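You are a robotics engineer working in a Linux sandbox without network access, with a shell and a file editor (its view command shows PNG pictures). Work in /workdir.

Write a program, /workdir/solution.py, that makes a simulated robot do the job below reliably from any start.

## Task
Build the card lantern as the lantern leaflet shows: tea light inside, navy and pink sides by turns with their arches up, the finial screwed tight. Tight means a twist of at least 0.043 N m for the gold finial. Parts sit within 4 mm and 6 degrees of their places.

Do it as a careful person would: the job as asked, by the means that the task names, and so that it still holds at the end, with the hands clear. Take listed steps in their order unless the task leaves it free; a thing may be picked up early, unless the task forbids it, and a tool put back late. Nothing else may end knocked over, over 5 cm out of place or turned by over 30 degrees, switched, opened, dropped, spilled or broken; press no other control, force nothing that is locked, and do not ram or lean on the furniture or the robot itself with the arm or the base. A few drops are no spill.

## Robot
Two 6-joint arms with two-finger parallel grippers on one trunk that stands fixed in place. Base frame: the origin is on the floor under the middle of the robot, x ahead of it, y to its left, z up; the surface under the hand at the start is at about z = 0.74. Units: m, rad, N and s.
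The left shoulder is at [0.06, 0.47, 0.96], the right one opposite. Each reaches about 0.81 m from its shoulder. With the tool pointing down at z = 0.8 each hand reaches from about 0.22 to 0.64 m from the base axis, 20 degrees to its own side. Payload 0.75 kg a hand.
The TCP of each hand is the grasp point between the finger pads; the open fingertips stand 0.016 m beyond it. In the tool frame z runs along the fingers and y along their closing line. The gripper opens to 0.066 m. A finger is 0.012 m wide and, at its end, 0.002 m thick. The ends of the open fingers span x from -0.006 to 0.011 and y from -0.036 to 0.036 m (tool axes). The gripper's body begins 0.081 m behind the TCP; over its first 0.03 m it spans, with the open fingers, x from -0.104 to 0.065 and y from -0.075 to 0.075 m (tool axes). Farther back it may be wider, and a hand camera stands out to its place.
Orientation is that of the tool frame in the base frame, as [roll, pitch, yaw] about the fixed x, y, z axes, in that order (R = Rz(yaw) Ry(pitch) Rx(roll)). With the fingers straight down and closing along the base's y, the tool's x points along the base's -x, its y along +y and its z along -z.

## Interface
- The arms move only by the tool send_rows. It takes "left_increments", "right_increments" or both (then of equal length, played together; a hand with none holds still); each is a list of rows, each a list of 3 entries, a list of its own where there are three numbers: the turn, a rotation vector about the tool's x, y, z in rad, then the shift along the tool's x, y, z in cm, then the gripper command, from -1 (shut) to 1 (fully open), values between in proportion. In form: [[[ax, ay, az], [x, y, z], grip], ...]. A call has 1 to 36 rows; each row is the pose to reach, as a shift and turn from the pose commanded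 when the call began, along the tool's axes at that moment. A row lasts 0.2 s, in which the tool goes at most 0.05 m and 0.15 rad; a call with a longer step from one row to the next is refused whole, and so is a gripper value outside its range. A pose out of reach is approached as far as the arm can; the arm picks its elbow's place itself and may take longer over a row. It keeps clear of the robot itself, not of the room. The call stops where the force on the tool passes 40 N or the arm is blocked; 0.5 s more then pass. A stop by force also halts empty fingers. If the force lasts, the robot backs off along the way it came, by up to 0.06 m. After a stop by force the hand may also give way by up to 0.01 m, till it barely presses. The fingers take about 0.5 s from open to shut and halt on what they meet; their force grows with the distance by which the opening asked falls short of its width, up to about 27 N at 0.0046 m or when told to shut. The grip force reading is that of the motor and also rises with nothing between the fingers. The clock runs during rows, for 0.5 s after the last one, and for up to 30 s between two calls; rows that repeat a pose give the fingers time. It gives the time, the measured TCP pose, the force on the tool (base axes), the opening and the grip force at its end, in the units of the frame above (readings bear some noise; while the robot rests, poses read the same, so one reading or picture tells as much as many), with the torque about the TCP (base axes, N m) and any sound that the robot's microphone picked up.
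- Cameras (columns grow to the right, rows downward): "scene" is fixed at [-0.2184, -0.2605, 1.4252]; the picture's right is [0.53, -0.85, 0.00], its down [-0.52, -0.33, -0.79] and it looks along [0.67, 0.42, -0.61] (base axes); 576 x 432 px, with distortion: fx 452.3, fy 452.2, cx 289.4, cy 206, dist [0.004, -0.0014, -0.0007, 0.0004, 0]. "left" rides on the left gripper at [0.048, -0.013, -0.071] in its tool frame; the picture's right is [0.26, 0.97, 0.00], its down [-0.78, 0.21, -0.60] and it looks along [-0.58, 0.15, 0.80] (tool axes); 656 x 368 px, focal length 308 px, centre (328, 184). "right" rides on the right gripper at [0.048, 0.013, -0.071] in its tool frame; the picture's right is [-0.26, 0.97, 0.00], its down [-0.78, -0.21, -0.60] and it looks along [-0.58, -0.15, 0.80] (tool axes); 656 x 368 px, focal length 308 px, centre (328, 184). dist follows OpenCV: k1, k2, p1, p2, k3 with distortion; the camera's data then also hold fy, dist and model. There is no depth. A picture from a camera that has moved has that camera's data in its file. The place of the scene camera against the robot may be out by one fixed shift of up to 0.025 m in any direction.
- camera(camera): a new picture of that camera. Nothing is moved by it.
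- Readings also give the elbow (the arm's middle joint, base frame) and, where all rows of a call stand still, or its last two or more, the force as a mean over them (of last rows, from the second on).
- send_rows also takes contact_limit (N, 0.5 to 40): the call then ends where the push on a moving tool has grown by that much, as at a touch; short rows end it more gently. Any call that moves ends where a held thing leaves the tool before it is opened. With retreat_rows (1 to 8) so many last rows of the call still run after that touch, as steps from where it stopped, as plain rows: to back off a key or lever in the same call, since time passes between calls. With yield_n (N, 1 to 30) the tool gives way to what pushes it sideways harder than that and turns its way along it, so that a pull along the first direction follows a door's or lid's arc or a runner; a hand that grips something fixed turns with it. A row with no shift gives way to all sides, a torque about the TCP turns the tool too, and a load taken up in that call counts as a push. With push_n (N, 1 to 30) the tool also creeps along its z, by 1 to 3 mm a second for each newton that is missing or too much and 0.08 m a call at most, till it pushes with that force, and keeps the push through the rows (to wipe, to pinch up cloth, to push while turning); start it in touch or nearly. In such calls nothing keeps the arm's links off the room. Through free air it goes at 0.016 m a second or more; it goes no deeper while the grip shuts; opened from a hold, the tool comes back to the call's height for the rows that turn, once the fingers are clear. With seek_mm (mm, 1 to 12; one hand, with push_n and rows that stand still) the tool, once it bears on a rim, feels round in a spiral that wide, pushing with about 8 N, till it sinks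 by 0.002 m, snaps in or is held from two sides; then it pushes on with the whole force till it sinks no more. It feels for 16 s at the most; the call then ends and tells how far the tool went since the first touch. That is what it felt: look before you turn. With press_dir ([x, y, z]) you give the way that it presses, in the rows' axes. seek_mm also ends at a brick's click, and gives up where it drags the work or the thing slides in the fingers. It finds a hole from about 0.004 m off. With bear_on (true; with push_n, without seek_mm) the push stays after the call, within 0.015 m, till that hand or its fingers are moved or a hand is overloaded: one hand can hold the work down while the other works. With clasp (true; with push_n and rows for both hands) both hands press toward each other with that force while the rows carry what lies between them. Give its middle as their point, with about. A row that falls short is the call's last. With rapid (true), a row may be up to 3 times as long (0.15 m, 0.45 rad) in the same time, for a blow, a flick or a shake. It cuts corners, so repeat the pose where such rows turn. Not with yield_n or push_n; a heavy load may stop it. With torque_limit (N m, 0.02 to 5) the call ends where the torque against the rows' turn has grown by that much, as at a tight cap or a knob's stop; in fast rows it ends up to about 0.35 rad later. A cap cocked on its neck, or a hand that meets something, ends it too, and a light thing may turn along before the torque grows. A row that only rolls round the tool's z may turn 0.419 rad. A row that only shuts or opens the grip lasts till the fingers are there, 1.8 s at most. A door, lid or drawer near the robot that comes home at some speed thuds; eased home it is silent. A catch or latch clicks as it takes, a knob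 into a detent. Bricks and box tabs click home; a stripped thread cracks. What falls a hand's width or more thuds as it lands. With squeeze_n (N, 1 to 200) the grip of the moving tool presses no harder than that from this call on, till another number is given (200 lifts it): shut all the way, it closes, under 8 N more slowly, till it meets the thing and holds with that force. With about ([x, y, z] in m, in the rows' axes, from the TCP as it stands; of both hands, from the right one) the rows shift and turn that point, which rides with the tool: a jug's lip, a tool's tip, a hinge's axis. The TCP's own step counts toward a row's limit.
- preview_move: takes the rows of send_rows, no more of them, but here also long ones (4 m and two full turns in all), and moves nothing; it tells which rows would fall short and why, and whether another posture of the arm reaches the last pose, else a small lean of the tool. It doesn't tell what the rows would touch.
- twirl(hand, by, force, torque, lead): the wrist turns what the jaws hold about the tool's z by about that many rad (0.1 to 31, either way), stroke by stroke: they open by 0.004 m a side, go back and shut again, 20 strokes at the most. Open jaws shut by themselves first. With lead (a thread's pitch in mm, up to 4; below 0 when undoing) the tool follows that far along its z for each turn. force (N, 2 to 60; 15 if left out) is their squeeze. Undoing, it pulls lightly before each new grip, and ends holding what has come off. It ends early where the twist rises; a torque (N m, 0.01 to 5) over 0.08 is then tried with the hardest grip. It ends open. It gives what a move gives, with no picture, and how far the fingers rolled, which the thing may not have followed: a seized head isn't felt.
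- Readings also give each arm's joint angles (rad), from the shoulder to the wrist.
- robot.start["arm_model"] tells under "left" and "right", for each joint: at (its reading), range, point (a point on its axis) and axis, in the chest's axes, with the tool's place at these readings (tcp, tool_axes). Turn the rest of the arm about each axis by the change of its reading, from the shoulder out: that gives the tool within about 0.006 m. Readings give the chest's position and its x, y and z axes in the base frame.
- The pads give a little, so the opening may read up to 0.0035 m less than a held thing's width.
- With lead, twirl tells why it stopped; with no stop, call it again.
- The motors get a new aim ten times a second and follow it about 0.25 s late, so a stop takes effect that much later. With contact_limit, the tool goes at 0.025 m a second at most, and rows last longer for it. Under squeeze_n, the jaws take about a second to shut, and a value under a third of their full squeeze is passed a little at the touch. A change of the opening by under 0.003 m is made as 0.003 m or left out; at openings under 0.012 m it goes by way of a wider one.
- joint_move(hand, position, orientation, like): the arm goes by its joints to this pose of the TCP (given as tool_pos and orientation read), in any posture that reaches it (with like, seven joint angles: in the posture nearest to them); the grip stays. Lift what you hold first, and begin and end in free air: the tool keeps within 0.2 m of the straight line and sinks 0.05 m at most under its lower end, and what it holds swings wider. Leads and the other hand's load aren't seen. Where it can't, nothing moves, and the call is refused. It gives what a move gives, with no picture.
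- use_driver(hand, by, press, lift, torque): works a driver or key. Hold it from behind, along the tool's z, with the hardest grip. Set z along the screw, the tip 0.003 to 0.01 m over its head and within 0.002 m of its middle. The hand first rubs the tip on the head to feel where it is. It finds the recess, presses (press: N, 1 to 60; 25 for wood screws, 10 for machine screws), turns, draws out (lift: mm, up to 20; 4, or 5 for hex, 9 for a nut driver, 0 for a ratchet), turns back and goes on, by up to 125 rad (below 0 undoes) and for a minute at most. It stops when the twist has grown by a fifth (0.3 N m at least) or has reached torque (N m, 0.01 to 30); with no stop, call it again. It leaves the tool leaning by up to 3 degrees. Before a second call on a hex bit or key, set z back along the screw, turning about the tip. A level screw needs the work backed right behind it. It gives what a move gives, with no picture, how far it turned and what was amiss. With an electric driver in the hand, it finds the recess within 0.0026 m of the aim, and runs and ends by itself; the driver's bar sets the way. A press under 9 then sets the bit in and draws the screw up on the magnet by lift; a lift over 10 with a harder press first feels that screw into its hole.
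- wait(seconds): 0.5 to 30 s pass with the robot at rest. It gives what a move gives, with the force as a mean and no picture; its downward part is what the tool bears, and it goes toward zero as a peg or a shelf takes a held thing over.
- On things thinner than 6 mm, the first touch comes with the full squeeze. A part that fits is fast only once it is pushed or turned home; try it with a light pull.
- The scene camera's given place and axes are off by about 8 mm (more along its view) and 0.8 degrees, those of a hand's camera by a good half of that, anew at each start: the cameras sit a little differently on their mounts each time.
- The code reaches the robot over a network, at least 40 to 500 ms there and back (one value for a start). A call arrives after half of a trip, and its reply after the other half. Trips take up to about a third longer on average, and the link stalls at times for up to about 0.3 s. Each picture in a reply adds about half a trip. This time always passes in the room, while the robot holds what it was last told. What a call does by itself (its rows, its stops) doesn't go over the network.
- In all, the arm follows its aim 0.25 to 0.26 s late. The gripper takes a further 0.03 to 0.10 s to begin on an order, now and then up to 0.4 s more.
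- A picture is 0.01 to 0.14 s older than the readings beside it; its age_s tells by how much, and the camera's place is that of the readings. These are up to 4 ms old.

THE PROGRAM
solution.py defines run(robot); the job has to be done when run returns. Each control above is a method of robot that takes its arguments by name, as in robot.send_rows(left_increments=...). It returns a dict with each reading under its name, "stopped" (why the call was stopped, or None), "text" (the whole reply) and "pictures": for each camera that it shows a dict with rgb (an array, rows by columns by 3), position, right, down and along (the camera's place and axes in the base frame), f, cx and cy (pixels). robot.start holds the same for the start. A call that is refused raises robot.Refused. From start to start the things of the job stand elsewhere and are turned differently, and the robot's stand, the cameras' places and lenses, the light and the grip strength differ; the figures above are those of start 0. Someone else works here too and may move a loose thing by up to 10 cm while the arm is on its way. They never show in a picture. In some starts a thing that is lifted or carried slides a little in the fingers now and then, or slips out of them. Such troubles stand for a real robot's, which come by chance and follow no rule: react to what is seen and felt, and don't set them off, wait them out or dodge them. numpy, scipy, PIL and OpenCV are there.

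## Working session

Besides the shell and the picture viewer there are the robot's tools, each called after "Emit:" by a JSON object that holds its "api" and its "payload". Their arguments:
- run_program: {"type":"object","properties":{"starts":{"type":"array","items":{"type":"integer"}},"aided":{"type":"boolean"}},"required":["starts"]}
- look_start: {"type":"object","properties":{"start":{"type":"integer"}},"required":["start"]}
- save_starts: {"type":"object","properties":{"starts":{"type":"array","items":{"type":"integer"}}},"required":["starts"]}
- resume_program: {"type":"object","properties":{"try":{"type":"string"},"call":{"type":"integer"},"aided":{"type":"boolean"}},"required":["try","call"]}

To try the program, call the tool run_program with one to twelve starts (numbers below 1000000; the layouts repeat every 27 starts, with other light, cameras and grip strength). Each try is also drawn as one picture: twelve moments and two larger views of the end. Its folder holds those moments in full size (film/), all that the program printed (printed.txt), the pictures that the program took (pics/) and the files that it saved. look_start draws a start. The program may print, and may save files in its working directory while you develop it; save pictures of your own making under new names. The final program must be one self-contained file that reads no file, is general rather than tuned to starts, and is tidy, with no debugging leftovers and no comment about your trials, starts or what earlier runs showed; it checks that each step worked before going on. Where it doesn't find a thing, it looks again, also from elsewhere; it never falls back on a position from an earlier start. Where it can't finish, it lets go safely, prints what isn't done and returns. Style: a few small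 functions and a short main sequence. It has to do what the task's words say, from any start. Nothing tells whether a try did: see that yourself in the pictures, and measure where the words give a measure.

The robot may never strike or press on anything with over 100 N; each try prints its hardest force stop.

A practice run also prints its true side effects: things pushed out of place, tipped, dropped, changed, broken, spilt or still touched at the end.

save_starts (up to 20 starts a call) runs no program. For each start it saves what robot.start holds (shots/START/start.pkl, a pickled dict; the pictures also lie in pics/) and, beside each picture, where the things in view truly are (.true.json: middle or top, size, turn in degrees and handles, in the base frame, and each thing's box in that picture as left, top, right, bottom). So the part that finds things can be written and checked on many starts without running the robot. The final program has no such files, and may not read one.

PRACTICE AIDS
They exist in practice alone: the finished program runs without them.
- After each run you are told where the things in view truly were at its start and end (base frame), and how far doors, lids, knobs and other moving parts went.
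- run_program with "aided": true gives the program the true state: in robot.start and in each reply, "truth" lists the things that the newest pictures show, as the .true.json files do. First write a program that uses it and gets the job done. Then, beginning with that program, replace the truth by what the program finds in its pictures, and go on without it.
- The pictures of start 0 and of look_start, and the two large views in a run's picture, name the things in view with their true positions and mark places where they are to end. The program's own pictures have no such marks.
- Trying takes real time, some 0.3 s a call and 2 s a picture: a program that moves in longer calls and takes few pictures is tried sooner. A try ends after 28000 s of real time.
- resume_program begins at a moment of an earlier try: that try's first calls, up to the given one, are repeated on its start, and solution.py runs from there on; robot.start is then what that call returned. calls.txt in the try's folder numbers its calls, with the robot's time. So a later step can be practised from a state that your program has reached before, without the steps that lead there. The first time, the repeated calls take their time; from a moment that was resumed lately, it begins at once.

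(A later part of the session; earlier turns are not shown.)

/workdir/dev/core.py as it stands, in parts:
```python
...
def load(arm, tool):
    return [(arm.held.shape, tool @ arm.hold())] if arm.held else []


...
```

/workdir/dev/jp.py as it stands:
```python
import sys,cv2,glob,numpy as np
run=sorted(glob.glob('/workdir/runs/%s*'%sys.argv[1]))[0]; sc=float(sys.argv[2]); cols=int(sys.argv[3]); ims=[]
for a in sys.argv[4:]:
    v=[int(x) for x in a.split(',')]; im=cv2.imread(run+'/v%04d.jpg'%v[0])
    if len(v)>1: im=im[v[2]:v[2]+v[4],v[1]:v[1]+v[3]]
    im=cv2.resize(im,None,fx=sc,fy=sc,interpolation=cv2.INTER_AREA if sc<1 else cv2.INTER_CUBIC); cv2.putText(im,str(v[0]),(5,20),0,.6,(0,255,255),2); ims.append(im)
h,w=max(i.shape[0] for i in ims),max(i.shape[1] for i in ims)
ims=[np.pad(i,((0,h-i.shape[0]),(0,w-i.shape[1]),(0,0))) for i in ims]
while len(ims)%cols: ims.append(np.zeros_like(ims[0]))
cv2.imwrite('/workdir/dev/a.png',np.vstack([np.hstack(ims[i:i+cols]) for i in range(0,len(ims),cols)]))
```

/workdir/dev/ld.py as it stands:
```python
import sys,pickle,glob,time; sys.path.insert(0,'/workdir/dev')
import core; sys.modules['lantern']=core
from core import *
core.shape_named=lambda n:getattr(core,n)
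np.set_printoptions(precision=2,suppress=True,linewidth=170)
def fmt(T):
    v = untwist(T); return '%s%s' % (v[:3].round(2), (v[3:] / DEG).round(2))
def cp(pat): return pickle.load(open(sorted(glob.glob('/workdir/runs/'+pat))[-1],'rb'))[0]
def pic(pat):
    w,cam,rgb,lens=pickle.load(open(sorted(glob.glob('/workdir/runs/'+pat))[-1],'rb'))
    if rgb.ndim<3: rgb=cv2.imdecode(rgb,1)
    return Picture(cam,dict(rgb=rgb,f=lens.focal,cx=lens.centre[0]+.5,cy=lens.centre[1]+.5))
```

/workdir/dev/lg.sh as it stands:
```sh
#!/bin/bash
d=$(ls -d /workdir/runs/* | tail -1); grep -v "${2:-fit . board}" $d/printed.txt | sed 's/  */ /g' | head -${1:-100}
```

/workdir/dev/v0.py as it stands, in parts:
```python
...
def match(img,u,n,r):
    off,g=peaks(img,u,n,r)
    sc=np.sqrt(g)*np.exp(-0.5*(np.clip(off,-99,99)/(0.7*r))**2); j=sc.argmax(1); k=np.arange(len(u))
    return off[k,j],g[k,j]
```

```bash
cd /workdir; c(){ echo "== $1"; awk -v a=$2 -v b=$3 '{n=substr($1,2)+0; if(n>=a&&n<=b) print}' runs/040_start$1/printed.txt | grep -v "fit . board\|CHECKPOINT\|fit . post" | cut -c1-130; }; c 22 196 212; c 4 238 252; c 6 262 274; c 6 346 356; c 2 352 362; c 7 164 171
```

```text
== 22
[197 460s]   fit r plinth 0.75 m16 [ 1.95 -1.2  -1.98][-0.19 -0.2  -0.  ]
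[197 460s]   fit r plinth 0.67 m8 [ 2.77 -1.46 -1.85][-0.21 -0.25 -1.09]
[197 460s]   fit r navy side 0.60 m5 [ 0.84 -0.63 -0.31][ 0.08 -0.18 -1.24]
[197 460s]   fit r navy side 0.54 m1 [1.67 5.55 0.01][ 0.02 -0.99  1.17]
[199 464s] grab navy side 0.4
[202 480s] station left [-0.65  0.17  1.67 -0.59  1.15  1.5 ] 1.5068882940638788
[204 485s]   fit l plinth 0.95 m1 [ 0.17  0.86 -0.61][0.1  0.01 0.04]
[204 485s]   fit l navy side 0.74 m1 [-0.76  0.24 -0.49][ 0.22 -0.13  0.92]
[204 485s]   fit l navy side 0.72 m4 [  0.32 -12.91  -8.55][-6.16 -0.82  0.27]
[208 492s] grab navy side 0.4
[211 502s] station right [ 0.54  0.34  1.79  0.61  0.62 -1.17] 1.4138555679053095
== 4
[240 559s]   fit r plinth 0.81 m1 [-0.08  0.09  0.09][-0.01  0.01  0.25]
[240 559s]   fit r navy side 0.86 m0 [-0.03 -0.08  0.01][-0.07  0.13 -0.41]
[240 559s] VERIFY navy side True [-0.03 -0.12  0.02 -0.06  0.13 -0.39] [7.27 1.73 0.05][-0.   -0.01 -1.8 ]
[240 559s] PLAN 1.4 pink side right [-0.  1. 95.] az 89 tilt 60 -> right [-0.  1. 95.] az 90 tilt 60
[240 559s] PLAN 1.4 pink side right [-0.  1. 95.] az 89 tilt 60 -> right [-0.  1. 95.] az 90 tilt 60
[243 567s]   fit r plinth 0.86 m2 [ 0.3  -0.46  0.15][ 0.03  0.09 -0.01]
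[243 567s]   fit r pink side 0.61 m7 [ 0.42 -0.2  -0.63][ 0.15 -1.87 -0.67]
[243 567s]   fit r pink side 0.67 m4 [-0.83 -9.61 -0.12][ 0.04 -1.8  -1.39]
[246 572s] grab pink side 0.5
[248 581s] station left [-0.82  0.64  1.08 -0.01  1.09  0.1 ] 1.5366548779443256
[251 585s]   fit l plinth 0.86 m1 [-0.6  -0.25 -0.04][ 0.06  0.01 -0.25]
[251 585s]   fit l pink side 0.85 m0 [ 0.07  1.11 -0.02][-0.08 -0.08 -0.11]
[252 587s]  door [ 1.56  0.63 -0.81  0.17 -0.14 -0.16]
== 6
[262 637s]   fit l plinth 0.91 m1 [0.03 0.   0.11][-0.   -0.    0.07]
[262 637s]   fit l pink side 0.69 m0 [ 0.03 -0.03  0.42][-0.12 -0.24  0.13]
[262 637s] VERIFY pink side True [ 0.03 -0.03  0.41 -0.12 -0.24  0.13] [5.62 2.13 0.04][-0.01 -0.01 -0.52]
[262 637s] PLAN 0.9 pink side right [-0.  2. 97.] az 88 tilt 40 -> right [-0.  2. 97.] az 30 tilt 40
[262 637s] PLAN 0.9 pink side right [-0.  2. 97.] az 88 tilt 40 -> right [-0.  2. 97.] az 30 tilt 40
[264 641s]   fit r plinth 0.82 m2 [0.19 0.62 0.5 ][ 0.06  0.07 -0.09]
[264 641s]   fit r pink side 0.61 m3 [ 0.75 -0.41 -0.06][ 0.04 -1.66 -0.14]
[264 641s]   fit r pink side 0.60 m3 [-1.8   6.91 -0.02][-0.02 -1.34 -7.39]
[268 647s] grab pink side 0.7
[271 662s] station left [-0.52  0.51  1.26 -0.65  1.11  1.17] 1.673187085930002
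[273 668s]   fit l plinth 0.89 m1 [-0.51  0.23 -0.32][ 0.04  0.04 -0.02]
[273 668s]   fit l pink side 0.88 m1 [ 0.31  1.15 -0.69][0.12 0.19 0.07]
[274 670s]  door [ 0.44 -1.15 -0.67 -0.22 -0.22  0.02]
== 6
[347 840s]   fit r plinth 0.81 m1 [ 0.53 -0.09  0.04][0.   0.01 0.01]
[347 840s]   fit r crown ring 0.82 m1 [ 0.34 -0.83 -0.27][-0.13  0.05 -0.38]
[347 840s] VERIFY crown ring True [ 0.29 -0.84 -0.2  -0.15  0.05 -0.41] [5.43 2.11 0.05][-0.01 -0.   -0.61]
[347 840s] PLAN 0.7 roof right [-0. -4. 57.] az -21 tilt 30 -> right [-0. -4. 57.] az 30 tilt 30
[350 848s]   fit r roof 0.71 m15 [ 5.99 -1.71 -0.37][-0.2   0.1  -1.14]
[350 848s]   fit r roof 0.74 m2 [ 5.98 -1.85 -0.26][-0.2   0.1  -1.24]
[354 854s] grab roof 24.8
== 2
[353 934s]   fit r roof 0.58 m0 [0.31 0.03 0.06][-0.28 -0.12 -0.1 ]
[353 934s]   fit r roof 0.58 m0 [0.32 0.07 0.05][-0.26 -0.13 -0.09]
[353 934s] station left [-0.8   0.2   1.85 -0.07  0.44  0.14] 1.4076111072127706
[356 941s]   fit l plinth 0.58 m44 [-8.73 -6.57  0.15][ 0.07 -0.04 -1.82]
[356 941s]   fit l plinth 0.68 m2 [-8.69 -6.71  0.02][-0.   -0.01 -1.96]
[356 941s]   fit l roof 0.81 m2 [-0.32 -0.34 -0.31][ 0.39 -0.2   0.38]
[356 941s]   fit l crown ring 0.76 m2 [-0.47  0.01 -0.49][0.14 0.07 0.02]
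[358 944s]   fit l plinth 0.94 m0 [ 0.16 -0.04 -0.03][ 0.01 -0.01  0.09]
[358 944s]   fit l roof 0.76 m0 [-0.01  0.19 -0.02][ 0.03 -0.02  0.17]
[358 944s]   fit l crown ring 0.84 m1 [-0.31 -0.39 -0.44][0.02 0.02 0.2 ]
[358 944s]  lid [ 0.79 -0.17 16.36 -0.04 -0.01  0.06] [ 0.07 -0.07 -0.04][ 0.03 -0.15 -0.45]
[362 950s]   fit l plinth 0.89 m1 [-0.01  0.15 -0.06][ 0.02 -0.01 -0.2 ]
[362 950s]   fit l roof 0.77 m1 [-0.04  0.41  0.05][ 0.11 -0.    0.07]
[362 950s]   fit l crown ring 0.94 m2 [ 0.99  0.07 -0.2 ][0.17 0.03 0.32]
[362 950s]  lid [-0.33 -0.59  0.96 -0.19  0.06  0.33] [-0.09 -0.05  0.04][-0.02 -0.24 -0.49]
== 7
[166 420s] station left [-0.85  0.26  1.54 -0.03  1.    0.02] 1.6388997612166223
[168 425s]   fit l plinth 0.76 m52 [-2.53 -0.36  0.63][-0.03  0.02  4.07]
[168 425s]   fit l navy side 0.89 m1 [0.11 1.88 0.05][ 0.22 -0.17  0.53]
[169 427s]  door [-1.49 -0.23 -0.49 -0.05 -0.03  0.07]
[170 430s]  door [ 0.82  2.1   3.17  0.47  0.09 -0.13]
```

```bash
cd /workdir; c(){ echo "== $1"; awk -v a=$2 -v b=$3 '{n=substr($1,2)+0; if(n>=a&&n<=b) print}' runs/040_start$1/printed.txt | grep -v "CHECKPOINT\|fit . post" | cut -c1-150; }; c 2 336 356; c 7 150 168;  for s in 2 7; do grep VERIFY runs/040_start$s/printed.txt | sed 's/VERIFY//; s/True \[[^]]*\]//' | cut -c1-100; done
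```

```text
== 2
[337 884s]   fit r board 0.84 m1 [-0.08  0.05  0.08][ 0.04  0.   -0.  ]
[337 884s]   fit r plinth 0.80 m1 [-0.22  0.03  0.11][0.   0.01 0.02]
[337 884s]   fit r crown ring 0.88 m1 [ 0.22  0.09 -0.23][ 0.09 -0.08 -0.01]
[337 884s]  lid [ 0.06 -0.94  3.91  0.1  -0.22  0.21] [1.69 0.13 0.49][-0.23  0.51  0.14]
[338 887s]  feed [-0.16 -0.92 -0.41 -0.2   0.1   0.18]
[342 892s]   fit r board 0.94 m0 [-0.04 -0.05  0.  ][ 0.01 -0.   -0.01]
[342 892s]   fit r plinth 0.81 m0 [ 0.16 -0.04  0.03][ 0.01  0.02 -0.05]
[342 892s]   fit r crown ring 0.84 m0 [-0.35 -0.45 -0.08][ 0.02 -0.12  0.29]
[342 892s] VERIFY crown ring True [-0.35 -0.43 -0.06  0.03 -0.12  0.28] [3.12 5.38 0.01][0.   0.   0.04]
[342 892s] PLAN 0.9 roof right [-0. -5. 57.] az -2 tilt 40 -> right [-0. -5. 57.] az 30 tilt 40
[346 909s]   fit r plinth 0.63 m12 [1.71 1.44 4.28][ 0.39 -0.3  -0.09]
[346 909s]   fit r plinth 0.75 m4 [8.   6.61 1.83][ 0.19 -0.11  2.16]
[346 909s]   fit r roof 0.70 m2 [ 0.25 -0.85  0.29][-0.02 -0.15 -0.09]
[346 909s]   fit r roof 0.70 m1 [ 0.25 -0.96  0.34][-0.03 -0.15 -0.16]
[349 915s] grab roof 24.8
[353 934s]   fit r roof 0.58 m0 [0.31 0.03 0.06][-0.28 -0.12 -0.1 ]
[353 934s]   fit r roof 0.58 m0 [0.32 0.07 0.05][-0.26 -0.13 -0.09]
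[353 934s] station left [-0.8   0.2   1.85 -0.07  0.44  0.14] 1.4076111072127706
[356 941s]   fit l board 0.95 m1 [-0.15  0.95 -0.24][0.05 0.03 0.09]
[356 941s]   fit l plinth 0.58 m44 [-8.73 -6.57  0.15][ 0.07 -0.04 -1.82]
[356 941s]   fit l plinth 0.68 m2 [-8.69 -6.71  0.02][-0.   -0.01 -1.96]
[356 941s]   fit l roof 0.81 m2 [-0.32 -0.34 -0.31][ 0.39 -0.2   0.38]
[356 941s]   fit l crown ring 0.76 m2 [-0.47  0.01 -0.49][0.14 0.07 0.02]
== 7
[150 375s]  feed [-0.24  0.65  0.12 -0.08  0.28 -0.05]
[154 380s]   fit l board 0.97 m1 [ 0.36 -0.47  0.12][ 0.02 -0.03 -0.04]
[154 380s]   fit l plinth 0.87 m1 [0.63 0.12 0.15][-0.02  0.    0.12]
[154 380s] VERIFY post True [ 0.08  0.03  4.06 -1.32 -0.14  1.37] [2.82 6.38 0.01][-0.   -0.01 -0.64]
[154 380s] station left [-0.86  0.54  1.35  0.12  0.93 -0.41] 0.9580932672628191
[157 391s]   fit l board 0.98 m0 [0.3  0.3  0.06][ 0.02 -0.01  0.06]
[157 391s]   fit l plinth 0.92 m0 [ 0.06 -0.01  0.09][-0.03  0.01  0.03]
[157 391s] VERIFY post True [-0.1  -0.22  0.06 -0.04  0.06  0.42] [2.79 6.36 0.01][-0.   -0.01 -0.63]
[157 391s] PLAN 0.9 navy side right [-0.  2. 97.] az 89 tilt 40 -> right [-0.  2. 97.] az 30 tilt 40
[157 391s] PLAN 0.9 navy side right [-0.  2. 97.] az 89 tilt 40 -> right [-0.  2. 97.] az 30 tilt 40
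[160 400s]   fit r board 0.73 m0 [0.63 0.46 0.92][ 0.12 -0.01 -0.08]
[160 400s]   fit r plinth 0.49 m1 [0.86 0.32 0.09][ 0.02  0.03 -0.08]
[160 400s]   fit r plinth 0.78 m1 [ 2.51  0.41 -0.56][-0.06 -0.   -4.01]
[160 400s]   fit r navy side 0.76 m2 [ 1.1   0.59 -0.28][ 0.01 -0.15 -0.47]
[163 405s] grab navy side 0.5
[166 420s] station left [-0.85  0.26  1.54 -0.03  1.    0.02] 1.6388997612166223
[168 425s]   fit l board 0.91 m9 [-1.07  2.03 -1.01][0.11 0.15 0.23]
[168 425s]   fit l plinth 0.76 m52 [-2.53 -0.36  0.63][-0.03  0.02  4.07]
[168 425s]   fit l navy side 0.89 m1 [0.11 1.88 0.05][ 0.22 -0.17  0.53]
[45 123s]  tea light  [-0.12  0.89 -0.01][-0.   -0.01 -0.03]
[63 165s]  post  [ 0.68  3.15 -0.01][-0.   -0.01  0.37]
[83 215s]  post  [-0.04  1.72 -0.01][-0.   -0.01 -0.21]
[100 265s]  post  [-0.61  1.05 -0.01][-0.   -0.01 -0.05]
[117 310s]  post  [ 2.23  2.36 -0.01][-0.   -0.01  0.06]
[137 359s]  post  [ 3.45  3.26 -0.01][-0.   -0.01  0.25]
[157 404s]  post  [ 3.19  4.88 -0.  ][-0.   -0.01  0.12]
[180 467s]  navy side  [ 3.27  5.16 -0.  ][-0.   -0.01  0.2 ]
[206 540s]  navy side  [ 3.45  5.01 -0.  ][-0.   -0.    0.33]
[237 626s]  navy side  [3.47 5.07 0.  ][-0.   -0.    0.34]
[261 685s]  pink side  [3.08 5.04 0.  ][ 0.   -0.   -0.02]
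[286 752s]  pink side  [3.45 4.32 0.01][ 0.   -0.    0.27]
[320 844s]  pink side  [3.02 4.38 0.01][ 0.   0.  -0.1]
[342 892s]  crown ring  [3.12 5.38 0.01][0.   0.   0.04]
[367 958s]  roof  [3.76 4.75 0.02][-0.    0.01  0.49]
[47 120s]  tea light  [0.38 0.8  0.  ][-0.   -0.   -0.01]
[65 162s]  post  [1.44 3.31 0.  ][-0.   -0.    0.67]
[81 206s]  post  [0.11 2.31 0.  ][-0.   -0.    0.85]
[98 247s]  post  [1.14 0.98 0.  ][-0.   -0.01  0.36]
[117 297s]  post  [2.03 4.07 0.01][-0.  -0.  -0.7]
[138 340s]  post  [2.34 5.66 0.01][-0.   -0.   -0.53]
[154 380s]  post  [2.82 6.38 0.01][-0.   -0.01 -0.64]
[157 391s]  post  [2.79 6.36 0.01][-0.   -0.01 -0.63]
[180 452s]  navy side  [3.16 5.13 0.02][-0.   -0.01 -0.96]
[201 507s]  navy side  [2.93 5.7  0.03][-0.   -0.01 -0.7 ]
[235 593s]  navy side  [2.91 6.32 0.05][ 0.   -0.01 -0.7 ]
[257 647s]  pink side  [2.77 6.31 0.05][ 0.   -0.01 -0.71]
[278 705s]  pink side  [4.3  4.85 0.06][ 0.   -0.01 -0.76]
[311 803s]  pink side  [2.65 5.72 0.08][-0.   -0.01 -0.67]
[336 859s]  crown ring  [3.17 5.99 0.08][-0.   -0.01 -0.68]
[361 914s]  roof  [2.58 6.42 0.08][-0.   -0.01 -1.03]
```

```bash
cd /workdir; for f in runs/040*/printed.txt runs/039*/printed.txt; do echo "$f: $(awk '/CHECKPOINT survey/{f=1} f&&/ spot /' $f | cut -c1-60 | tr '\n' '|')"; done
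```

```text
runs/040_start1/printed.txt: 
runs/040_start10/printed.txt: 
runs/040_start13/printed.txt: 
runs/040_start17/printed.txt: 
runs/040_start19/printed.txt: [198 448s]  spot navy side 0.20 [  79 -102    0]|
runs/040_start2/printed.txt: 
runs/040_start22/printed.txt: 
runs/040_start4/printed.txt: 
runs/040_start5/printed.txt: 
runs/040_start6/printed.txt: 
runs/040_start7/printed.txt: 
runs/040_start9/printed.txt: 
runs/039_start1/printed.txt: [43 108s]  spot post 1.03 [ 91 206   0]|[46 114s]  spot post 0.74 [ 123 -290    0]|[49 127s]  spot post 0.78 [ 35 250   0]|[51 132s]  spot post 0.53 [91 70  0]|[53 136s]  spot post 0.94 [91 34  0]|[55 140s]  spot post 1.03 [ 67 142   0]|[57 146s]  spot post 0.61 [  -1 -170    0]|[59 150s]  spot post 0.90 [-69 286   0]|[61 154s]  spot post 0.87 [95 -2  0]|[63 162s]  spot post 0.72 [107 -90   0]|[65 168s]  spot post 0.79 [107 -58   0]|[66 168s]  spot post 0.78 [107 -58   0]|[69 173s]  spot post 0.73 [ -13 -178    0]|[71 178s]  spot post 0.58 [  11 -178    0]|[73 181s]  spot post 0.90 [-69 286   0]|[75 186s]  spot post 0.94 [ 95 -46   0]|[77 194s]  spot post 0.72 [107 -90   0]|[79 200s]  spot post 0.80 [107 -58   0]|[81 206s]  spot post 0.80 [ 43 258   0]|[83 211s]  spot post 0.52 [-225 -162    0]|[85 216s]  spot post 1.03 [91 54  0]|[87 219s]  spot post 1.01 [ 71 142   0]|[88 219s]  spot post 1.00 [107 -58   0]|[91 224s]  spot post 0.80 [  95 -174    0]|[93 228s]  spot post 0.64 [  11 -178    0]|[95 232s]  spot post 0.90 [-65 286   0]|[97 237s]  spot post 0.93 [ 95 -46   0]|[99 245s]  spot post 0.73 [107 -90   0]|[101 251s]  spot post 0.89 [107 -58   0]|[103 257s]  spot post 0.80 [ 39 254   0]|[105 261s]  spot post 0.57 [111 -66   0]|[107 266s]  spot post 1.02 [91 54  0]|[109 270s]  spot post 1.04 [ 91 138   0]|[110 270s]  spot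 post 0.78 [107 -58   0]|[113 274s]  spot post 0.73 [ -17 -178    0]|[115 279s]  spot post 0.57 [111  22   0]|[117 282s]  spot post 0.90 [-69 286   0]|[119 287s]  spot post 0.93 [ 95 -46   0]|[121 295s]  spot post 0.72 [107 -90   0]|[123 301s]  spot post 0.88 [119 -54   0]|[125 307s]  spot post 0.75 [ 67 278   0]|[127 311s]  spot post 0.53 [  -9 -166    0]|[129 316s]  spot post 0.98 [91 54  0]|[131 320s]  spot post 1.04 [ 91 138   0]|[132 320s]  spot post 0.97 [107 -58   0]|[135 324s]  spot post 0.74 [  95 -174    0]|[137 328s]  spot post 0.59 [ -13 -162    0]|[139 332s]  spot post 0.90 [-69 286   0]|[141 337s]  spot post 0.94 [ 95 -46   0]|[143 345s]  spot post 0.73 [107 -90   0]|[145 351s]  spot post 0.84 [119 -54   0]|[147 357s]  spot post 0.80 [ 35 250   0]|[149 361s]  spot post 0.60 [123 166   0]|[151 366s]  spot post 0.98 [91 34  0]|[153 369s]  spot post 1.04 [ 91 138   0]|[154 369s]  spot post 0.86 [107 -58   0]|[157 374s]  spot post 0.84 [ -13 -178    0]|[159 378s]  spot post 0.56 [  -1 -170    0]|[161 382s]  spot post 0.90 [-69 286   0]|[163 387s]  spot post 0.94 [ 91 -46   0]|[165 395s]  spot post 0.72 [107 -90   0]|[167 401s]  spot post 0.79 [  27 -174    0]|[169 407s]  spot post 0.80 [ 39 254   0]|[171 411s]  spot post 0.60 [ 95 170   0]|[173 416s]  spot post 0.96 [91 54  0]|[175 420s]  spot post 1.03 [ 87 138   0]|
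runs/039_start13/printed.txt: [333 828s]  spot pink side 0.15 [-149 -290    0]|[336 834s]  spot pink side 0.15 [  79 -286    0]|[338 837s]  spot pink side 0.27 [-77  78   0]|[340 841s]  spot pink side 0.28 [-105   -6    0]|[342 848s]  spot pink side 0.28 [-97  22   0]|[345 863s]  spot pink side 0.27 [ -41 -134    0]|[347 869s]  spot pink side 0.25 [-93 -82   0]|[349 876s]  spot pink side 0.28 [-101    2    0]|[351 882s]  spot pink side 0.33 [-133  -66    0]|[353 886s]  spot pink side 0.27 [-89  90   0]|[354 886s]  spot pink side 0.23 [-101  -86    0]|[357 890s]  spot pink side 0.27 [-65 -58   0]|[359 894s]  spot pink side 0.27 [-81  74   0]|[361 898s]  spot pink side 0.28 [-101   -6    0]|[363 905s]  spot pink side 0.27 [-97  26   0]|[365 913s]  spot pink side 0.27 [ -37 -138    0]|[367 919s]  spot pink side 0.25 [-97 -82   0]|[369 924s]  spot pink side 0.30 [-97   6   0]|[371 930s]  spot pink side 0.33 [-133  -66    0]|[373 934s]  spot pink side 0.27 [-89  90   0]|[374 934s]  spot pink side 0.25 [-97 -82   0]|[377 938s]  spot pink side 0.25 [-65 -58   0]|[379 942s]  spot pink side 0.28 [-77  74   0]|[381 946s]  spot pink side 0.28 [-101   -6    0]|[383 953s]  spot pink side 0.27 [-97  22   0]|[385 961s]  spot pink side 0.27 [ -45 -138    0]|[387 967s]  spot pink side 0.27 [-93 -82   0]|[389 972s]  spot pink side 0.30 [-93   6   0]|[391 978s]  spot pink side 0.33 [-133  -62    0]|[393 982s]  spot pink side 0.27 [-89  90   0]|[394 982s]  spot pink side 0.25 [-93 -82   0]|[397 986s]  spot pink side 0.25 [-65 -54   0]|[399 990s]  spot pink side 0.27 [-81  74   0]|[401 994s]  spot pink side 0.28 [-105   -6    0]|[403 1001s]  spot pink side 0.27 [-97  26   0]|[405 1009s]  spot pink side 0.27 [ -41 -134    0]|[407 1015s]  spot pink side 0.25 [-97 -82   0]|[409 1020s]  spot pink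 side 0.30 [-97   6   0]|[411 1026s]  spot pink side 0.33 [-133  -66    0]|[413 1029s]  spot pink side 0.27 [-93  90   0]|[414 1029s]  spot pink side 0.25 [-97 -82   0]|[417 1034s]  spot pink side 0.25 [-65 -54   0]|[419 1038s]  spot pink side 0.27 [-85  70   0]|[421 1042s]  spot pink side 0.28 [-101   -6    0]|[423 1049s]  spot pink side 0.27 [-97  22   0]|[425 1057s]  spot pink side 0.27 [ -41 -138    0]|[427 1062s]  spot pink side 0.25 [-93 -82   0]|[429 1068s]  spot pink side 0.30 [-97   6   0]|[431 1074s]  spot pink side 0.33 [-133  -62    0]|[433 1077s]  spot pink side 0.27 [-89  90   0]|
runs/039_start17/printed.txt: 
runs/039_start2/printed.txt: [161 408s]  spot navy side 0.31 [  11 -210    0]|[164 412s]  spot navy side 0.30 [  15 -130    0]|[167 428s]  spot navy side 0.30 [  11 -202    0]|[169 432s]  spot navy side 0.28 [-117  -10    0]|[171 436s]  spot navy side 0.27 [   3 -134    0]|[173 445s]  spot navy side 0.27 [ -45 -130    0]|[175 452s]  spot navy side 0.28 [-101  -86    0]|[177 459s]  spot navy side 0.20 [-53  22   0]|[179 462s]  spot navy side 0.23 [  75 -122    0]|[181 468s]  spot navy side 0.23 [-93 -46   0]|[183 476s]  spot navy side 0.28 [   7 -126    0]|[185 483s]  spot navy side 0.24 [-93 -58   0]|[186 483s]  spot navy side 0.27 [-105  -86    0]|[189 487s]  spot navy side 0.27 [   7 -134    0]|[191 492s]  spot navy side 0.28 [  11 -206    0]|[193 496s]  spot navy side 0.28 [-117  -10    0]|[195 500s]  spot navy side 0.28 [   3 -134    0]|[197 509s]  spot navy side 0.27 [ -45 -130    0]|[199 516s]  spot navy side 0.28 [  11 -130    0]|[201 521s]  spot navy side 0.20 [-53  22   0]|[203 525s]  spot navy side 0.25 [  75 -122    0]|[205 530s]  spot navy side 0.21 [-17  94   0]|[207 539s]  spot navy side 0.28 [   7 -126    0]|[209 545s]  spot navy side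 0.24 [-93 -58   0]|[210 545s]  spot navy side 0.28 [  11 -130    0]|[213 550s]  spot navy side 0.28 [  11 -130    0]|[215 555s]  spot navy side 0.30 [  15 -206    0]|[217 559s]  spot navy side 0.28 [-113  -10    0]|[219 563s]  spot navy side 0.27 [-97  26   0]|[221 572s]  spot navy side 0.27 [ -45 -130    0]|[223 579s]  spot navy side 0.27 [-105  -86    0]|[225 584s]  spot navy side 0.20 [-53  22   0]|[227 588s]  spot navy side 0.25 [  75 -122    0]|[229 593s]  spot navy side 0.21 [-17  94   0]|[231 602s]  spot navy side 0.30 [   7 -126    0]|[233 608s]  spot navy side 0.24 [-93 -58   0]|[234 608s]  spot navy side 0.28 [-101  -86    0]|[237 613s]  spot navy side 0.27 [   7 -134    0]|[239 618s]  spot navy side 0.28 [  11 -206    0]|[241 622s]  spot navy side 0.28 [  15 -130    0]|[243 627s]  spot navy side 0.28 [  -1 -134    0]|[245 635s]  spot navy side 0.27 [ -45 -130    0]|[247 643s]  spot navy side 0.28 [  11 -130    0]|[249 648s]  spot navy side 0.20 [ -85 -214    0]|[251 652s]  spot navy side 0.23 [  75 -122    0]|[253 656s]  spot navy side 0.21 [-9 98  0]|[255 665s]  spot navy side 0.28 [   7 -126    0]|[257 672s]  spot navy side 0.24 [-93 -58   0]|[258 672s]  spot navy side 0.27 [-105  -86    0]|[261 676s]  spot navy side 0.27 [   7 -134    0]|[263 682s]  spot navy side 0.28 [  11 -206    0]|[265 686s]  spot navy side 0.28 [-113  -10    0]|[267 690s]  spot navy side 0.28 [   3 -134    0]|[269 699s]  spot navy side 0.27 [ -45 -130    0]|[271 706s]  spot navy side 0.27 [-105  -86    0]|[273 711s]  spot navy side 0.20 [-49  26   0]|[275 715s]  spot navy side 0.27 [  75 -122    0]|[277 720s]  spot navy side 0.22 [-89 -50   0]|[279 729s]  spot navy side 0.28 [   7 -126    0]|[281 735s]  spot navy side 0.24 [-93 -58   0]|[282 735s]  spot navy side 0.28 [  11 -130    0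]|[285 740s]  spot navy side 0.27 [   7 -134    0]|[287 745s]  spot navy side 0.30 [  15 -206    0]|[289 749s]  spot navy side 0.28 [-117  -10    0]|[291 753s]  spot navy side 0.27 [   3 -134    0]|[293 762s]  spot navy side 0.27 [ -45 -130    0]|[295 769s]  spot navy side 0.28 [-101  -86    0]|[297 774s]  spot navy side 0.20 [ -85 -214    0]|[299 778s]  spot navy side 0.23 [  75 -122    0]|[301 783s]  spot navy side 0.21 [-17  94   0]|[303 792s]  spot navy side 0.30 [   7 -126    0]|[305 798s]  spot navy side 0.24 [-93 -58   0]|
runs/039_start3/printed.txt: [407 921s]  spot finial 0.40 [-145  -22    0]|[410 924s]  spot finial 0.92 [-153  -14    0]|
runs/039_start9/printed.txt: 
```

```bash
cd /workdir; grep -rhoE "stopped in row [0-9]+[^{]{0,200}" runs/*/printed.txt runs/*/calls.txt 2>/dev/null | sed -E 's/row [0-9]+/row N/; s/[0-9]+ N/X N/; s/(left|right) hand/H/' | cut -c1-170 | sort | uniq -c | sort -rn | head -20; grep -rhiE "slip|left the|leaves|thud|sound|heard" runs/*/printed.txt | cut -c1-260 | sed -E 's/^\[[0-9]+ [0-9]+s\]//' | sort | uniq -c | sort -rn | head -12; head -5 runs/040_start1/calls.txt | cut -c1-300
```

```text
      1 stopped in row N (H): the force on the tool passed its limit at X N (the readings are from after the stop); the commanded pose is now the measured one.
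      1 stopped in row N (H): the force on the tool passed its limit at X N (the readings are from after the stop); the commanded pose is now the measured one 
      1 stopped in row N (H)': 'the force on the tool passed its limit at X N (the readings are from after the stop); the commanded pose is now the measured one'} 0.3 32.0 [6.2, 
1 1.4 s send_rows
2 2.5 s joint_move
3 8.3 s send_rows
4 9.5 s send_rows
5 10.5 s joint_move
```

```bash
cd /workdir; python - <<'E'
import pickle,glob,numpy as np,collections
ops=collections.defaultdict(list)
for f in glob.glob('runs/04*/log.pkl'):
    for e in pickle.load(open(f,'rb')):
        if e['held'] and e['rows'] and e['rows'][-1][2]==-1: ops[e['held']].append(e['opening'])
for k,v in ops.items(): print(k,len(v),np.percentile(v,[0,1,10,50,90,99,100]).round(1))
E
grep -E "grab|Once|Stopped" runs/039_start13/printed.txt | tail -12 | cut -c1-150; grep -rh "_opening" runs/0[012]*/printed.txt | grep -oE "opening[': ]+-?0\.00[0-9]+" | sort | uniq -c | sort -rn | head
```

```text
tea light 72 [34.7 34.7 34.9 35.  35.3 35.4 35.4]
post 623 [12.8 12.8 12.9 13.  13.3 13.3 13.3]
navy side 338 [0.3 0.3 0.3 0.5 0.8 0.8 0.8]
pink side 321 [0.3 0.3 0.3 0.4 0.7 0.8 0.8]
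crown ring 122 [28.3 28.3 28.3 28.4 28.6 28.9 28.9]
roof 97 [24.7 24.7 24.8 24.8 25.  25.1 25.1]
finial 86 [20.5 20.5 20.5 20.8 21.2 21.3 21.3]
[228 550s] grab navy side 0.8
[239 584s] grab navy side 0.8
[264 647s] grab pink side 0.8
[287 698s] grab pink side 0.8
[312 764s] grab pink side 0.8
Once more, since the pink side does not sit at its place.
Once more, since the pink side is nowhere to be seen.
Once more, since the pink side is nowhere to be seen.
Once more, since the pink side is nowhere to be seen.
Once more, since the pink side is nowhere to be seen.
Once more, since the pink side is nowhere to be seen.
Stopped, since the pink side could not be set. Not done: pink side, crown ring, roof, finial.
```

```bash
cd /workdir; for s in 1 2 5 7 9 10 13 17 19 22; do echo "== $s: $(grep -E " lid |VERIFY (crown|roof)" runs/040_start$s/printed.txt | sed -E 's/^\[[0-9]+ [0-9]+s\] +//; s/\] \[.*//; s/VERIFY/V/; s/lid//; s/ +/ /g' | python -c "
import sys,re
for l in sys.stdin:
    v=[float(x) for x in re.findall(r'-?\d+\.\d*',l)]
    print(('V' if l[0]=='V' else '')+'(%.1f %.1f %.1f t%.1f y%.1f)'%(v[0],v[1],v[2],(v[3]**2+v[4]**2)**.5,v[5]),end=' ')")"; done; for s in 1 2 4 5 6 7 9 10 13 17 19 22; do echo "$s: $(grep -E "depth|door" runs/040_start$s/printed.txt | awk '{printf "%s", ($3=="door"?"|":".")}')  posts $(grep -E "  at |VERIFY post" runs/040_start$s/printed.txt | awk '{printf "%s", ($3=="at"?".":"V")}')"; done
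```

```text
== 1: (-0.5 -1.6 16.0 t0.4 y-0.3) (0.6 -0.2 3.5 t0.1 y0.1) V(0.5 -1.2 3.3 t4.2 y0.6) V(0.1 -1.2 3.5 t4.3 y0.5) V(0.3 -0.8 3.5 t4.4 y0.5) (0.3 0.1 14.6 t0.2 y-0.1) (1.5 1.2 0.9 t0.6 y0.2) V(-0.9 -0.5 -0.0 t0.1 y0.3) (0.4 -1.1 12.7 t0.7 y-0.1) (-0.8 -0.2 1.9 t0.2 y0.3) V(-0.6 0.5 0.3 t0.1 y-0.1) 
== 2: (1.2 2.6 18.4 t0.2 y-0.3) (0.1 -0.9 3.9 t0.2 y0.2) V(-0.3 -0.4 -0.1 t0.1 y0.3) (0.8 -0.2 16.4 t0.0 y0.1) (-0.3 -0.6 1.0 t0.2 y0.3) V(-0.7 0.7 0.5 t0.3 y0.6) 
== 5: (0.6 1.5 17.7 t0.2 y-0.1) (-0.8 -0.9 2.8 t0.1 y0.2) V(-1.3 -0.0 0.3 t0.3 y-0.0) (-0.2 0.8 16.2 t0.3 y0.4) (-0.9 0.0 0.7 t0.2 y-0.1) V(-0.3 1.7 0.5 t0.1 y0.2) 
== 7: (2.5 1.8 14.3 t0.1 y-0.2) (-1.0 -1.2 3.3 t0.1 y0.2) V(-1.1 0.3 0.1 t0.2 y-0.2) (-0.9 0.2 14.5 t0.1 y0.4) (0.8 0.7 2.4 t0.4 y0.6) V(0.4 0.8 0.7 t0.1 y-0.5) 
== 9: (-0.1 0.6 15.2 t0.0 y0.6) (0.8 -0.3 0.3 t0.4 y-0.2) V(0.0 0.3 -0.0 t0.1 y0.0) (0.2 1.2 15.5 t0.3 y-0.1) (1.4 3.5 0.4 t0.4 y-0.0) V(-0.6 1.0 0.4 t0.1 y0.4) 
== 10: (0.5 0.5 16.9 t0.3 y0.0) (-0.1 -1.3 1.3 t0.6 y0.0) V(-0.5 0.2 -0.2 t0.1 y-0.4) (-0.8 0.7 14.6 t0.1 y0.1) (-0.4 -0.3 2.1 t0.2 y-0.1) V(0.1 0.4 0.8 t0.1 y0.5) 
== 13: (-0.8 -1.1 13.5 t0.3 y0.2) (-0.8 -0.7 2.1 t0.2 y0.3) V(-0.3 0.4 -0.1 t0.1 y-0.1) (-0.5 1.0 16.1 t0.4 y0.1) (-0.4 -0.8 3.7 t0.8 y0.0) V(-0.4 1.6 0.5 t0.1 y-0.3) 
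== 17: (0.9 -0.6 13.4 t0.3 y0.2) (0.5 -0.1 3.1 t0.3 y-0.0) V(-1.0 0.9 -0.3 t0.2 y-0.0) (0.9 1.3 15.6 t0.4 y-0.1) (0.7 0.3 0.6 t0.6 y0.3) V(-0.6 0.2 0.5 t0.4 y-0.1) 
== 19: (0.6 0.0 14.6 t0.3 y-0.2) (0.9 -1.6 1.5 t0.4 y0.0) V(-0.7 -0.3 -0.5 t0.1 y0.2) (0.8 -0.2 15.2 t0.3 y-0.2) (1.3 -0.8 1.5 t0.8 y-0.6) V(0.2 0.2 0.7 t0.2 y0.2) 
== 22: (1.1 -0.8 14.0 t0.1 y-0.0) (0.5 -0.1 1.8 t0.3 y0.1) V(-0.2 1.1 0.1 t0.1 y0.1) (-0.3 -0.8 14.2 t0.1 y0.3) (-1.3 -0.3 2.1 t0.2 y0.2) V(-0.4 0.9 0.6 t0.1 y-0.5) 
1: ||.....||.....||...||...||...||...  posts .....V....V....V....V....V....V
2: ||...||.....||...||...||...||...  posts .....V....V....V.....V.....V....V
4: ||.......||...||...||...||...||...||...  posts ....V....V....V.....V.....V.....V
5: ||...||...||.......||...||.......||...  posts .....V....V....V....V....V....V
6: ||...||.....||...||...||...||...  posts .....V.....V....V.....V....V....V
7: ||...||...||...||...||...||...  posts .....V....V....V.....V.....V....VV
9: ||...||...||...||...||...||.......  posts .....V....V.....V.....V.....V....V
10: ||...||...||...||.......||...||...||...  posts .....V....V.....V.....V.....V.....V
13: ||.......||...||...||...||...||...||...  posts ...V.....V....V....V.....V....V
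17: ||...||...||...||...||...||...  posts .....V....V....V.....V.....V....V
19: ||...||.....||...||...||.....||...  posts .....V....V.....V.....V.....V....V
22: ||...||...||...||...||...||...  posts .....V.....V....V....V.....V....V
```

```bash
cd /workdir; cat dev/ed.py; cp -r src dev/src_040
cat dev/mock.py | head -120
```

```text
def sub(p,a,b):
    p='/workdir/'+p; s=open(p).read(); assert s.count(a)==1,(p,a,s.count(a)); open(p,'w').write(s.replace(a,b))
def between(p,a,b,new):
    p='/workdir/'+p; s=open(p).read(); i=s.index(a); j=s.index(b,i) if b else len(s); open(p,'w').write(s[:i]+new+s[j:])
"kinematic mock: python mock.py START"
from ld import *
import core,json,os
S=int(sys.argv[1]); V=len(sys.argv)>2
d=pickle.load(open(f'/workdir/shots/{S}/start.pkl','rb'))
t={}
for c in('scene','left','right'):
    for x in json.load(open(f'/workdir/shots/{S}/pics/000_{c}.true.json'))['things']: t[x['name']]=x
y0=1000*t['crown ring']['centre'][1]-205
class Mock:
    class Refused(Exception): pass
    def __init__(s):
        s.start=d; s.r=dict(d); s.t=0; s.n=0; s.pics=0
    def arm(s,side): return next(a for a in s.w.arms if a.side==side)
    def reply(s,side,T,grip=None,near=None):
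        a=s.arm(side); q=a.chain.solve(T,near); assert q is not None; sag=a.chain.sag(q); q=q+sag-np.array([2.5,8+340*abs(sag[1]),6,3,2.5,3])/1000*a.way*(grip is not None); T=a.chain.tool(q); r=s.r=dict(s.r); s.n+=1
        r[side+'_tool_pos']=T[:3,3]/1000; r[side+'_orientation']=Rotation.from_matrix(T[:3,:3]).as_euler('xyz'); r[side+'_joint angles']=np.insert(q*a.mirror(),2,0)
        if grip is not None: r[side+'_opening']=(grip+1)*.033 if grip>-1 else (s.way.width-1)/1000
        r['stopped']=None; return r
    def send_rows(s,**k):
        (key,rows),=k.items(); side=key.split('_')[0]; a=s.arm(side); s.t+=.2*len(rows)+.8
        q=a.q
        for r in rows:
            T=a.command@twist(np.r_[np.array(r[1])*10,r[0]]); q2=a.chain.solve(T,q)
            if q2 is None or np.abs(q2-q).max()>.6: print('JUMP',side,q,q2)
            q=q if q2 is None else q2
        return s.reply(side,T,rows[-1][2],q)
    def joint_move(s,hand,**k): s.t+=1; return s.reply(hand,s.arm(hand).command,None,np.delete(k['like'],2)*s.arm(hand).mirror())
robot=Mock()
class Pic:
    def __init__(s,camera,data): s.camera=camera; s.world=robot.w=camera.world; robot.pics+=1; robot.t+=.4; s.lens=Lens(308,(328,184),(656,368))
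    def locate(s): return shift(502,y0,750)
    def fingertips(s): pass
    others=Picture.others
    def measure(s,thing,least=.5):
        T=inv(s.camera.pose())@thing.pose(); n=len(s.lens.visible(thing.shape,T,s.others(thing))[0])
        if n<12: return False
        w=s.world
        if thing.name=='finial' and thing.parent.__dict__.get('name')=='roof': w.x[thing.index[2]]=max(w.x[thing.index[2]],0)
        w.fuse(s.camera,thing,T,information(s.lens,T,thing.shape,s.others(thing)),np.zeros(6)); return True
    def shows(s,thing): return [NAVY if s.world.things.index(thing)%2==0 else PINK]
    def spot(s,thing):
        k={'roof':'lantern roof','tea light':'battery tea light','finial':'gold finial'}[thing.name]; x=t.get(k,dict(centre=[.39,y0/1000+(.04 if k[0]=='b' else -.04)],yaw=0)); c=x['centre']
        thing.attach(s.world.board,shift(1000*c[0]-502,1000*c[1]-y0)@rz((x['yaw']-30)*DEG),doubt(2,2))
        p=apply(inv(s.camera.pose())@thing.pose(),thing.shape.core); u=s.lens.project(p); vis=((u>0)&(u<[656,368])).all(1)&~s.others(thing).hides(p,np.zeros(3))
        if vis.mean()>.6: return True
        thing.parent=None; return False
core.Picture=Pic; core.Arm.picture=lambda a:Pic(a.camera,None); core.fmt=fmt
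last=[None]
def trace(k,*a):
    if k=='plan':
        c,thing,(a1,G1,t1),(a2,G2,t2)=a[0]
        dd=lambda T:'az %.0f tilt %.0f'%(np.arctan2(T[1,2],T[0,2])/DEG,np.arccos(-T[2,2])/DEG)
        m='PLAN %.1f %s%d %s %s %s -> %s %s'%(c,thing.name,thing.world.things.index(thing),a1.side,G1[:3,3].round(),dd(thing.pose()@t1@G1),a2.side,dd(a[1]@t2@G2))
        if m!=last[0]: print('%4.0f'%robot.t,m)
        last[0]=m
    elif V and k not in('reply','route','drive'): print(k,*a)
core.trace=trace
_a=core.assemble
def assemble(world,name,goal,way,setter):
    robot.way=way
    if name=='tea light': print('unseen',[x.name for x in world.things[1:] if not x.parent])
    if os.environ.get('FROM') and not getattr(robot,'on',0) and name!=os.environ['FROM']:
        next(x for x in world.named(name) if x.parent is not world.plinth).attach(world.plinth,goal,doubt(.1,.1)); return
    robot.on=1
    _a(world,name,goal,way,setter)
core.assemble=assemble
_s=core.Screw.start
def start(s):
    print('stroke',s.first,s.last); q=s.posture
    for a in np.arange(s.first,s.last-1,-10):
        q=s.arm.reach(s.at(a,0)@inv(s.hold),q); V and print(a,q,strain(q))
    _s(s)
core.Screw.start=start
_r=core.recover
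def recover(*a):
    print([x.q for x in a[0].arms]); import traceback; print(''.join(traceback.format_exc().splitlines(True)[-13:])); _r(*a)
core.recover=recover
t0=time.time(); core.run(robot); print('start',S,'y0',y0,'robot time %.0f calls %d pics %d cpu %.0f'%(robot.t,robot.n,robot.pics,time.time()-t0))
```

```bash
cd /workdir; cat > dev/looks.py <<'E'
import re,glob,numpy as np,pickle,collections,sys
st=collections.defaultdict(list)
for d in sorted(glob.glob('/workdir/runs/%s_*'%sys.argv[1])):
    log=pickle.load(open(d+'/log.pkl','rb')); pics=collections.defaultdict(dict)
    for l in open(d+'/printed.txt'):
        m=re.match(r'\[(\d+) .*fit (\w) (.*?) (-?[\d.]+) m(\d+) ',l)
        if m: pics[int(m[1])].setdefault(m[3],float(m[4]))
    for c,p in pics.items():
        prev=[e for e in log if e['call']<c][-1]
        key=next((n for n in prev['names'] if n.startswith('set_') or n in('pick','hand_over','survey','tighten','run_down','start')),str(prev['names']))
        key+=' '+('station' if 'station' in prev['names'] else prev['names'][2] if prev['names'][1]=='drive' and prev['names'][2]=='travel' else '')
        if key.startswith('pick'): key+=' '+next((n for n in p if n not in('board','plinth')),'none')
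        st[key].append((p.get('board',0),p.get('plinth',0),max([v for k,v in p.items() if k not in('board','plinth')],default=0)))
for k,v in sorted(st.items()): print('%-28s'%k,len(v),*[np.percentile(x,[0,5,50]).round(2) for x in np.array(v).T])
E
python dev/looks.py 040
```

```text
hand_over station            25 [0.   0.11 0.91] [0.88 0.88 0.92] [0.69 0.71 0.83]
pick travel crown ring       13 [0.71 0.72 0.9 ] [0.   0.   0.93] [0.92 0.93 0.96]
pick travel finial           12 [0.   0.   0.88] [0.79 0.8  0.86] [0.59 0.61 0.7 ]
pick travel navy side        38 [0.   0.26 0.84] [0.   0.   0.86] [0.43 0.57 0.73]
pick travel pink side        36 [0.28 0.48 0.85] [0.   0.55 0.85] [0.58 0.6  0.7 ]
pick travel post             72 [0.82 0.88 0.92] [0. 0. 0.] [0.69 0.71 0.82]
pick travel roof             12 [0. 0. 0.] [0. 0. 0.] [0.62 0.63 0.69]
pick travel tea light        12 [0.   0.   0.88] [0.92 0.92 0.96] [0.74 0.75 0.78]
run_down                     199 [0.   0.62 0.95] [0. 0. 0.] [0.62 0.67 0.73]
set_lid                      85 [0.32 0.57 0.88] [0.58 0.65 0.83] [0.76 0.8  0.88]
set_lid station              29 [0.41 0.61 0.88] [0.58 0.62 0.82] [0.78 0.79 0.87]
set_lid travel               12 [0. 0. 0.] [0. 0. 0.] [0.51 0.54 0.62]
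set_post                     72 [0.   0.   0.74] [0.81 0.86 0.92] [0.62 0.69 0.81]
set_post station             1 [0.98 0.98 0.98] [0.92 0.92 0.92] [0.87 0.87 0.87]
set_post travel              72 [0. 0. 0.] [0.   0.87 0.94] [0.73 0.75 0.84]
set_side                     333 [0.2  0.64 0.9 ] [0.69 0.77 0.88] [0.66 0.77 0.85]
set_side station             76 [0.33 0.69 0.93] [0.7  0.76 0.88] [0.75 0.8  0.88]
set_tea_light                12 [0.8  0.81 0.94] [0.95 0.95 0.96] [0.84 0.86 0.91]
set_tea_light travel         12 [0.4  0.44 0.78] [0.95 0.96 0.97] [0.67 0.69 0.74]
start                        36 [0.   0.   0.88] [0. 0. 0.] [0.66 0.68 0.73]
start travel                 24 [0.73 0.75 0.95] [0. 0. 0.] [0.67 0.68 0.74]
survey travel                104 [0.   0.   0.92] [0.   0.92 0.96] [0. 0. 0.]
tighten                      351 [0.   0.   0.89] [0. 0. 0.] [0.61 0.66 0.73]
```

```bash
cd /workdir; python - <<'E'
import re,glob,numpy as np,pickle,collections,sys
for d in sorted(glob.glob('/workdir/runs/040_*')):
    log=pickle.load(open(d+'/log.pkl','rb')); pics=collections.defaultdict(dict)
    for l in open(d+'/printed.txt'):
        m=re.match(r'\[(\d+) .*fit (\w) (.*?) (-?[\d.]+) m(\d+) ',l)
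        if m: pics[int(m[1])].setdefault(m[3],float(m[4]))
    for c,p in pics.items():
        prev=[e for e in log if e['call']<c][-1]
        if prev['names'][2:4]==['travel','set_post'] and p.get('plinth',0)<.8: print(d,c,p)
E
```

```text
/workdir/runs/040_start4 48 {'board': 0.93, 'post': 0.79}
/workdir/runs/040_start4 67 {'post': 0.87}
```

```bash
cd /workdir; awk '{n=substr($1,2)+0; if(n>=44&&n<=66) print}' runs/040_start4/printed.txt | cut -c1-140; python dev/jp.py 040_start4 0.5 2 48 67
```

```text
[44 104s] grab post 13.0
[45 107s] CHECKPOINT held wall 105 cpu 10 {'joint_move': 2, 'send_rows': 80, 'camera': 12}
[48 120s]   fit l board 0.93 m0 [-0.16  0.02 -0.12][ 0.01  0.02 -0.01]
[48 120s]   fit l post 0.79 m1 [0.44 0.63 0.09][ 0.82 -0.62  0.11]
[50 125s]  at [-3.45 -0.69 13.37  0.14 10.89 -0.35]
[51 127s]  at [-0.52  1.07  9.36  0.16 11.04 -0.11]
[51 127s]  at [-0.52  1.07  9.36  0.16 11.04 -0.11]
[52 130s]  at [ 0.2   3.91  0.22  0.9   0.14 -0.07]
[53 131s]  feed [-0.97  1.49  0.04  0.33  0.17  0.35]
[57 136s]   fit l plinth 0.96 m1 [ 0.76 -0.12  0.3 ][-0.01 -0.02  0.12]
[57 136s]   fit l post 0.68 m3 [ 0.22 -0.18 -0.89][ 1.95  0.34 -0.74]
[57 136s] VERIFY post True [ 0.15  0.01 -1.04  1.91  0.35 -0.67] [ 0.61 -1.92  0.  ][ 0.   -0.    0.28]
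[57 136s] CHECKPOINT post wall 152 cpu 11 {'joint_move': 2, 'send_rows': 123, 'camera': 14}
[57 136s] PLAN 3.6 post left [-1.  5. 50.] az -30 tilt 50 -> left [-1.  5. 50.] az -60 tilt 50
[57 136s] PLAN 3.6 post left [-1.  5. 50.] az -30 tilt 50 -> left [-1.  5. 50.] az -60 tilt 50
[60 147s]   fit l board 0.95 m0 [-0.14 -0.2   0.01][-0.04  0.02 -0.01]
[60 147s]   fit l plinth 0.97 m1 [0.42 0.29 0.07][-0.04 -0.04 -0.22]
[60 147s]   fit l post 0.91 m0 [-0.03 -0.01 -0.03][ 0.09  0.03 -0.05]
[64 153s] grab post 13.0
[65 156s] CHECKPOINT held wall 172 cpu 14 {'joint_move': 2, 'send_rows': 139, 'camera': 14}
```

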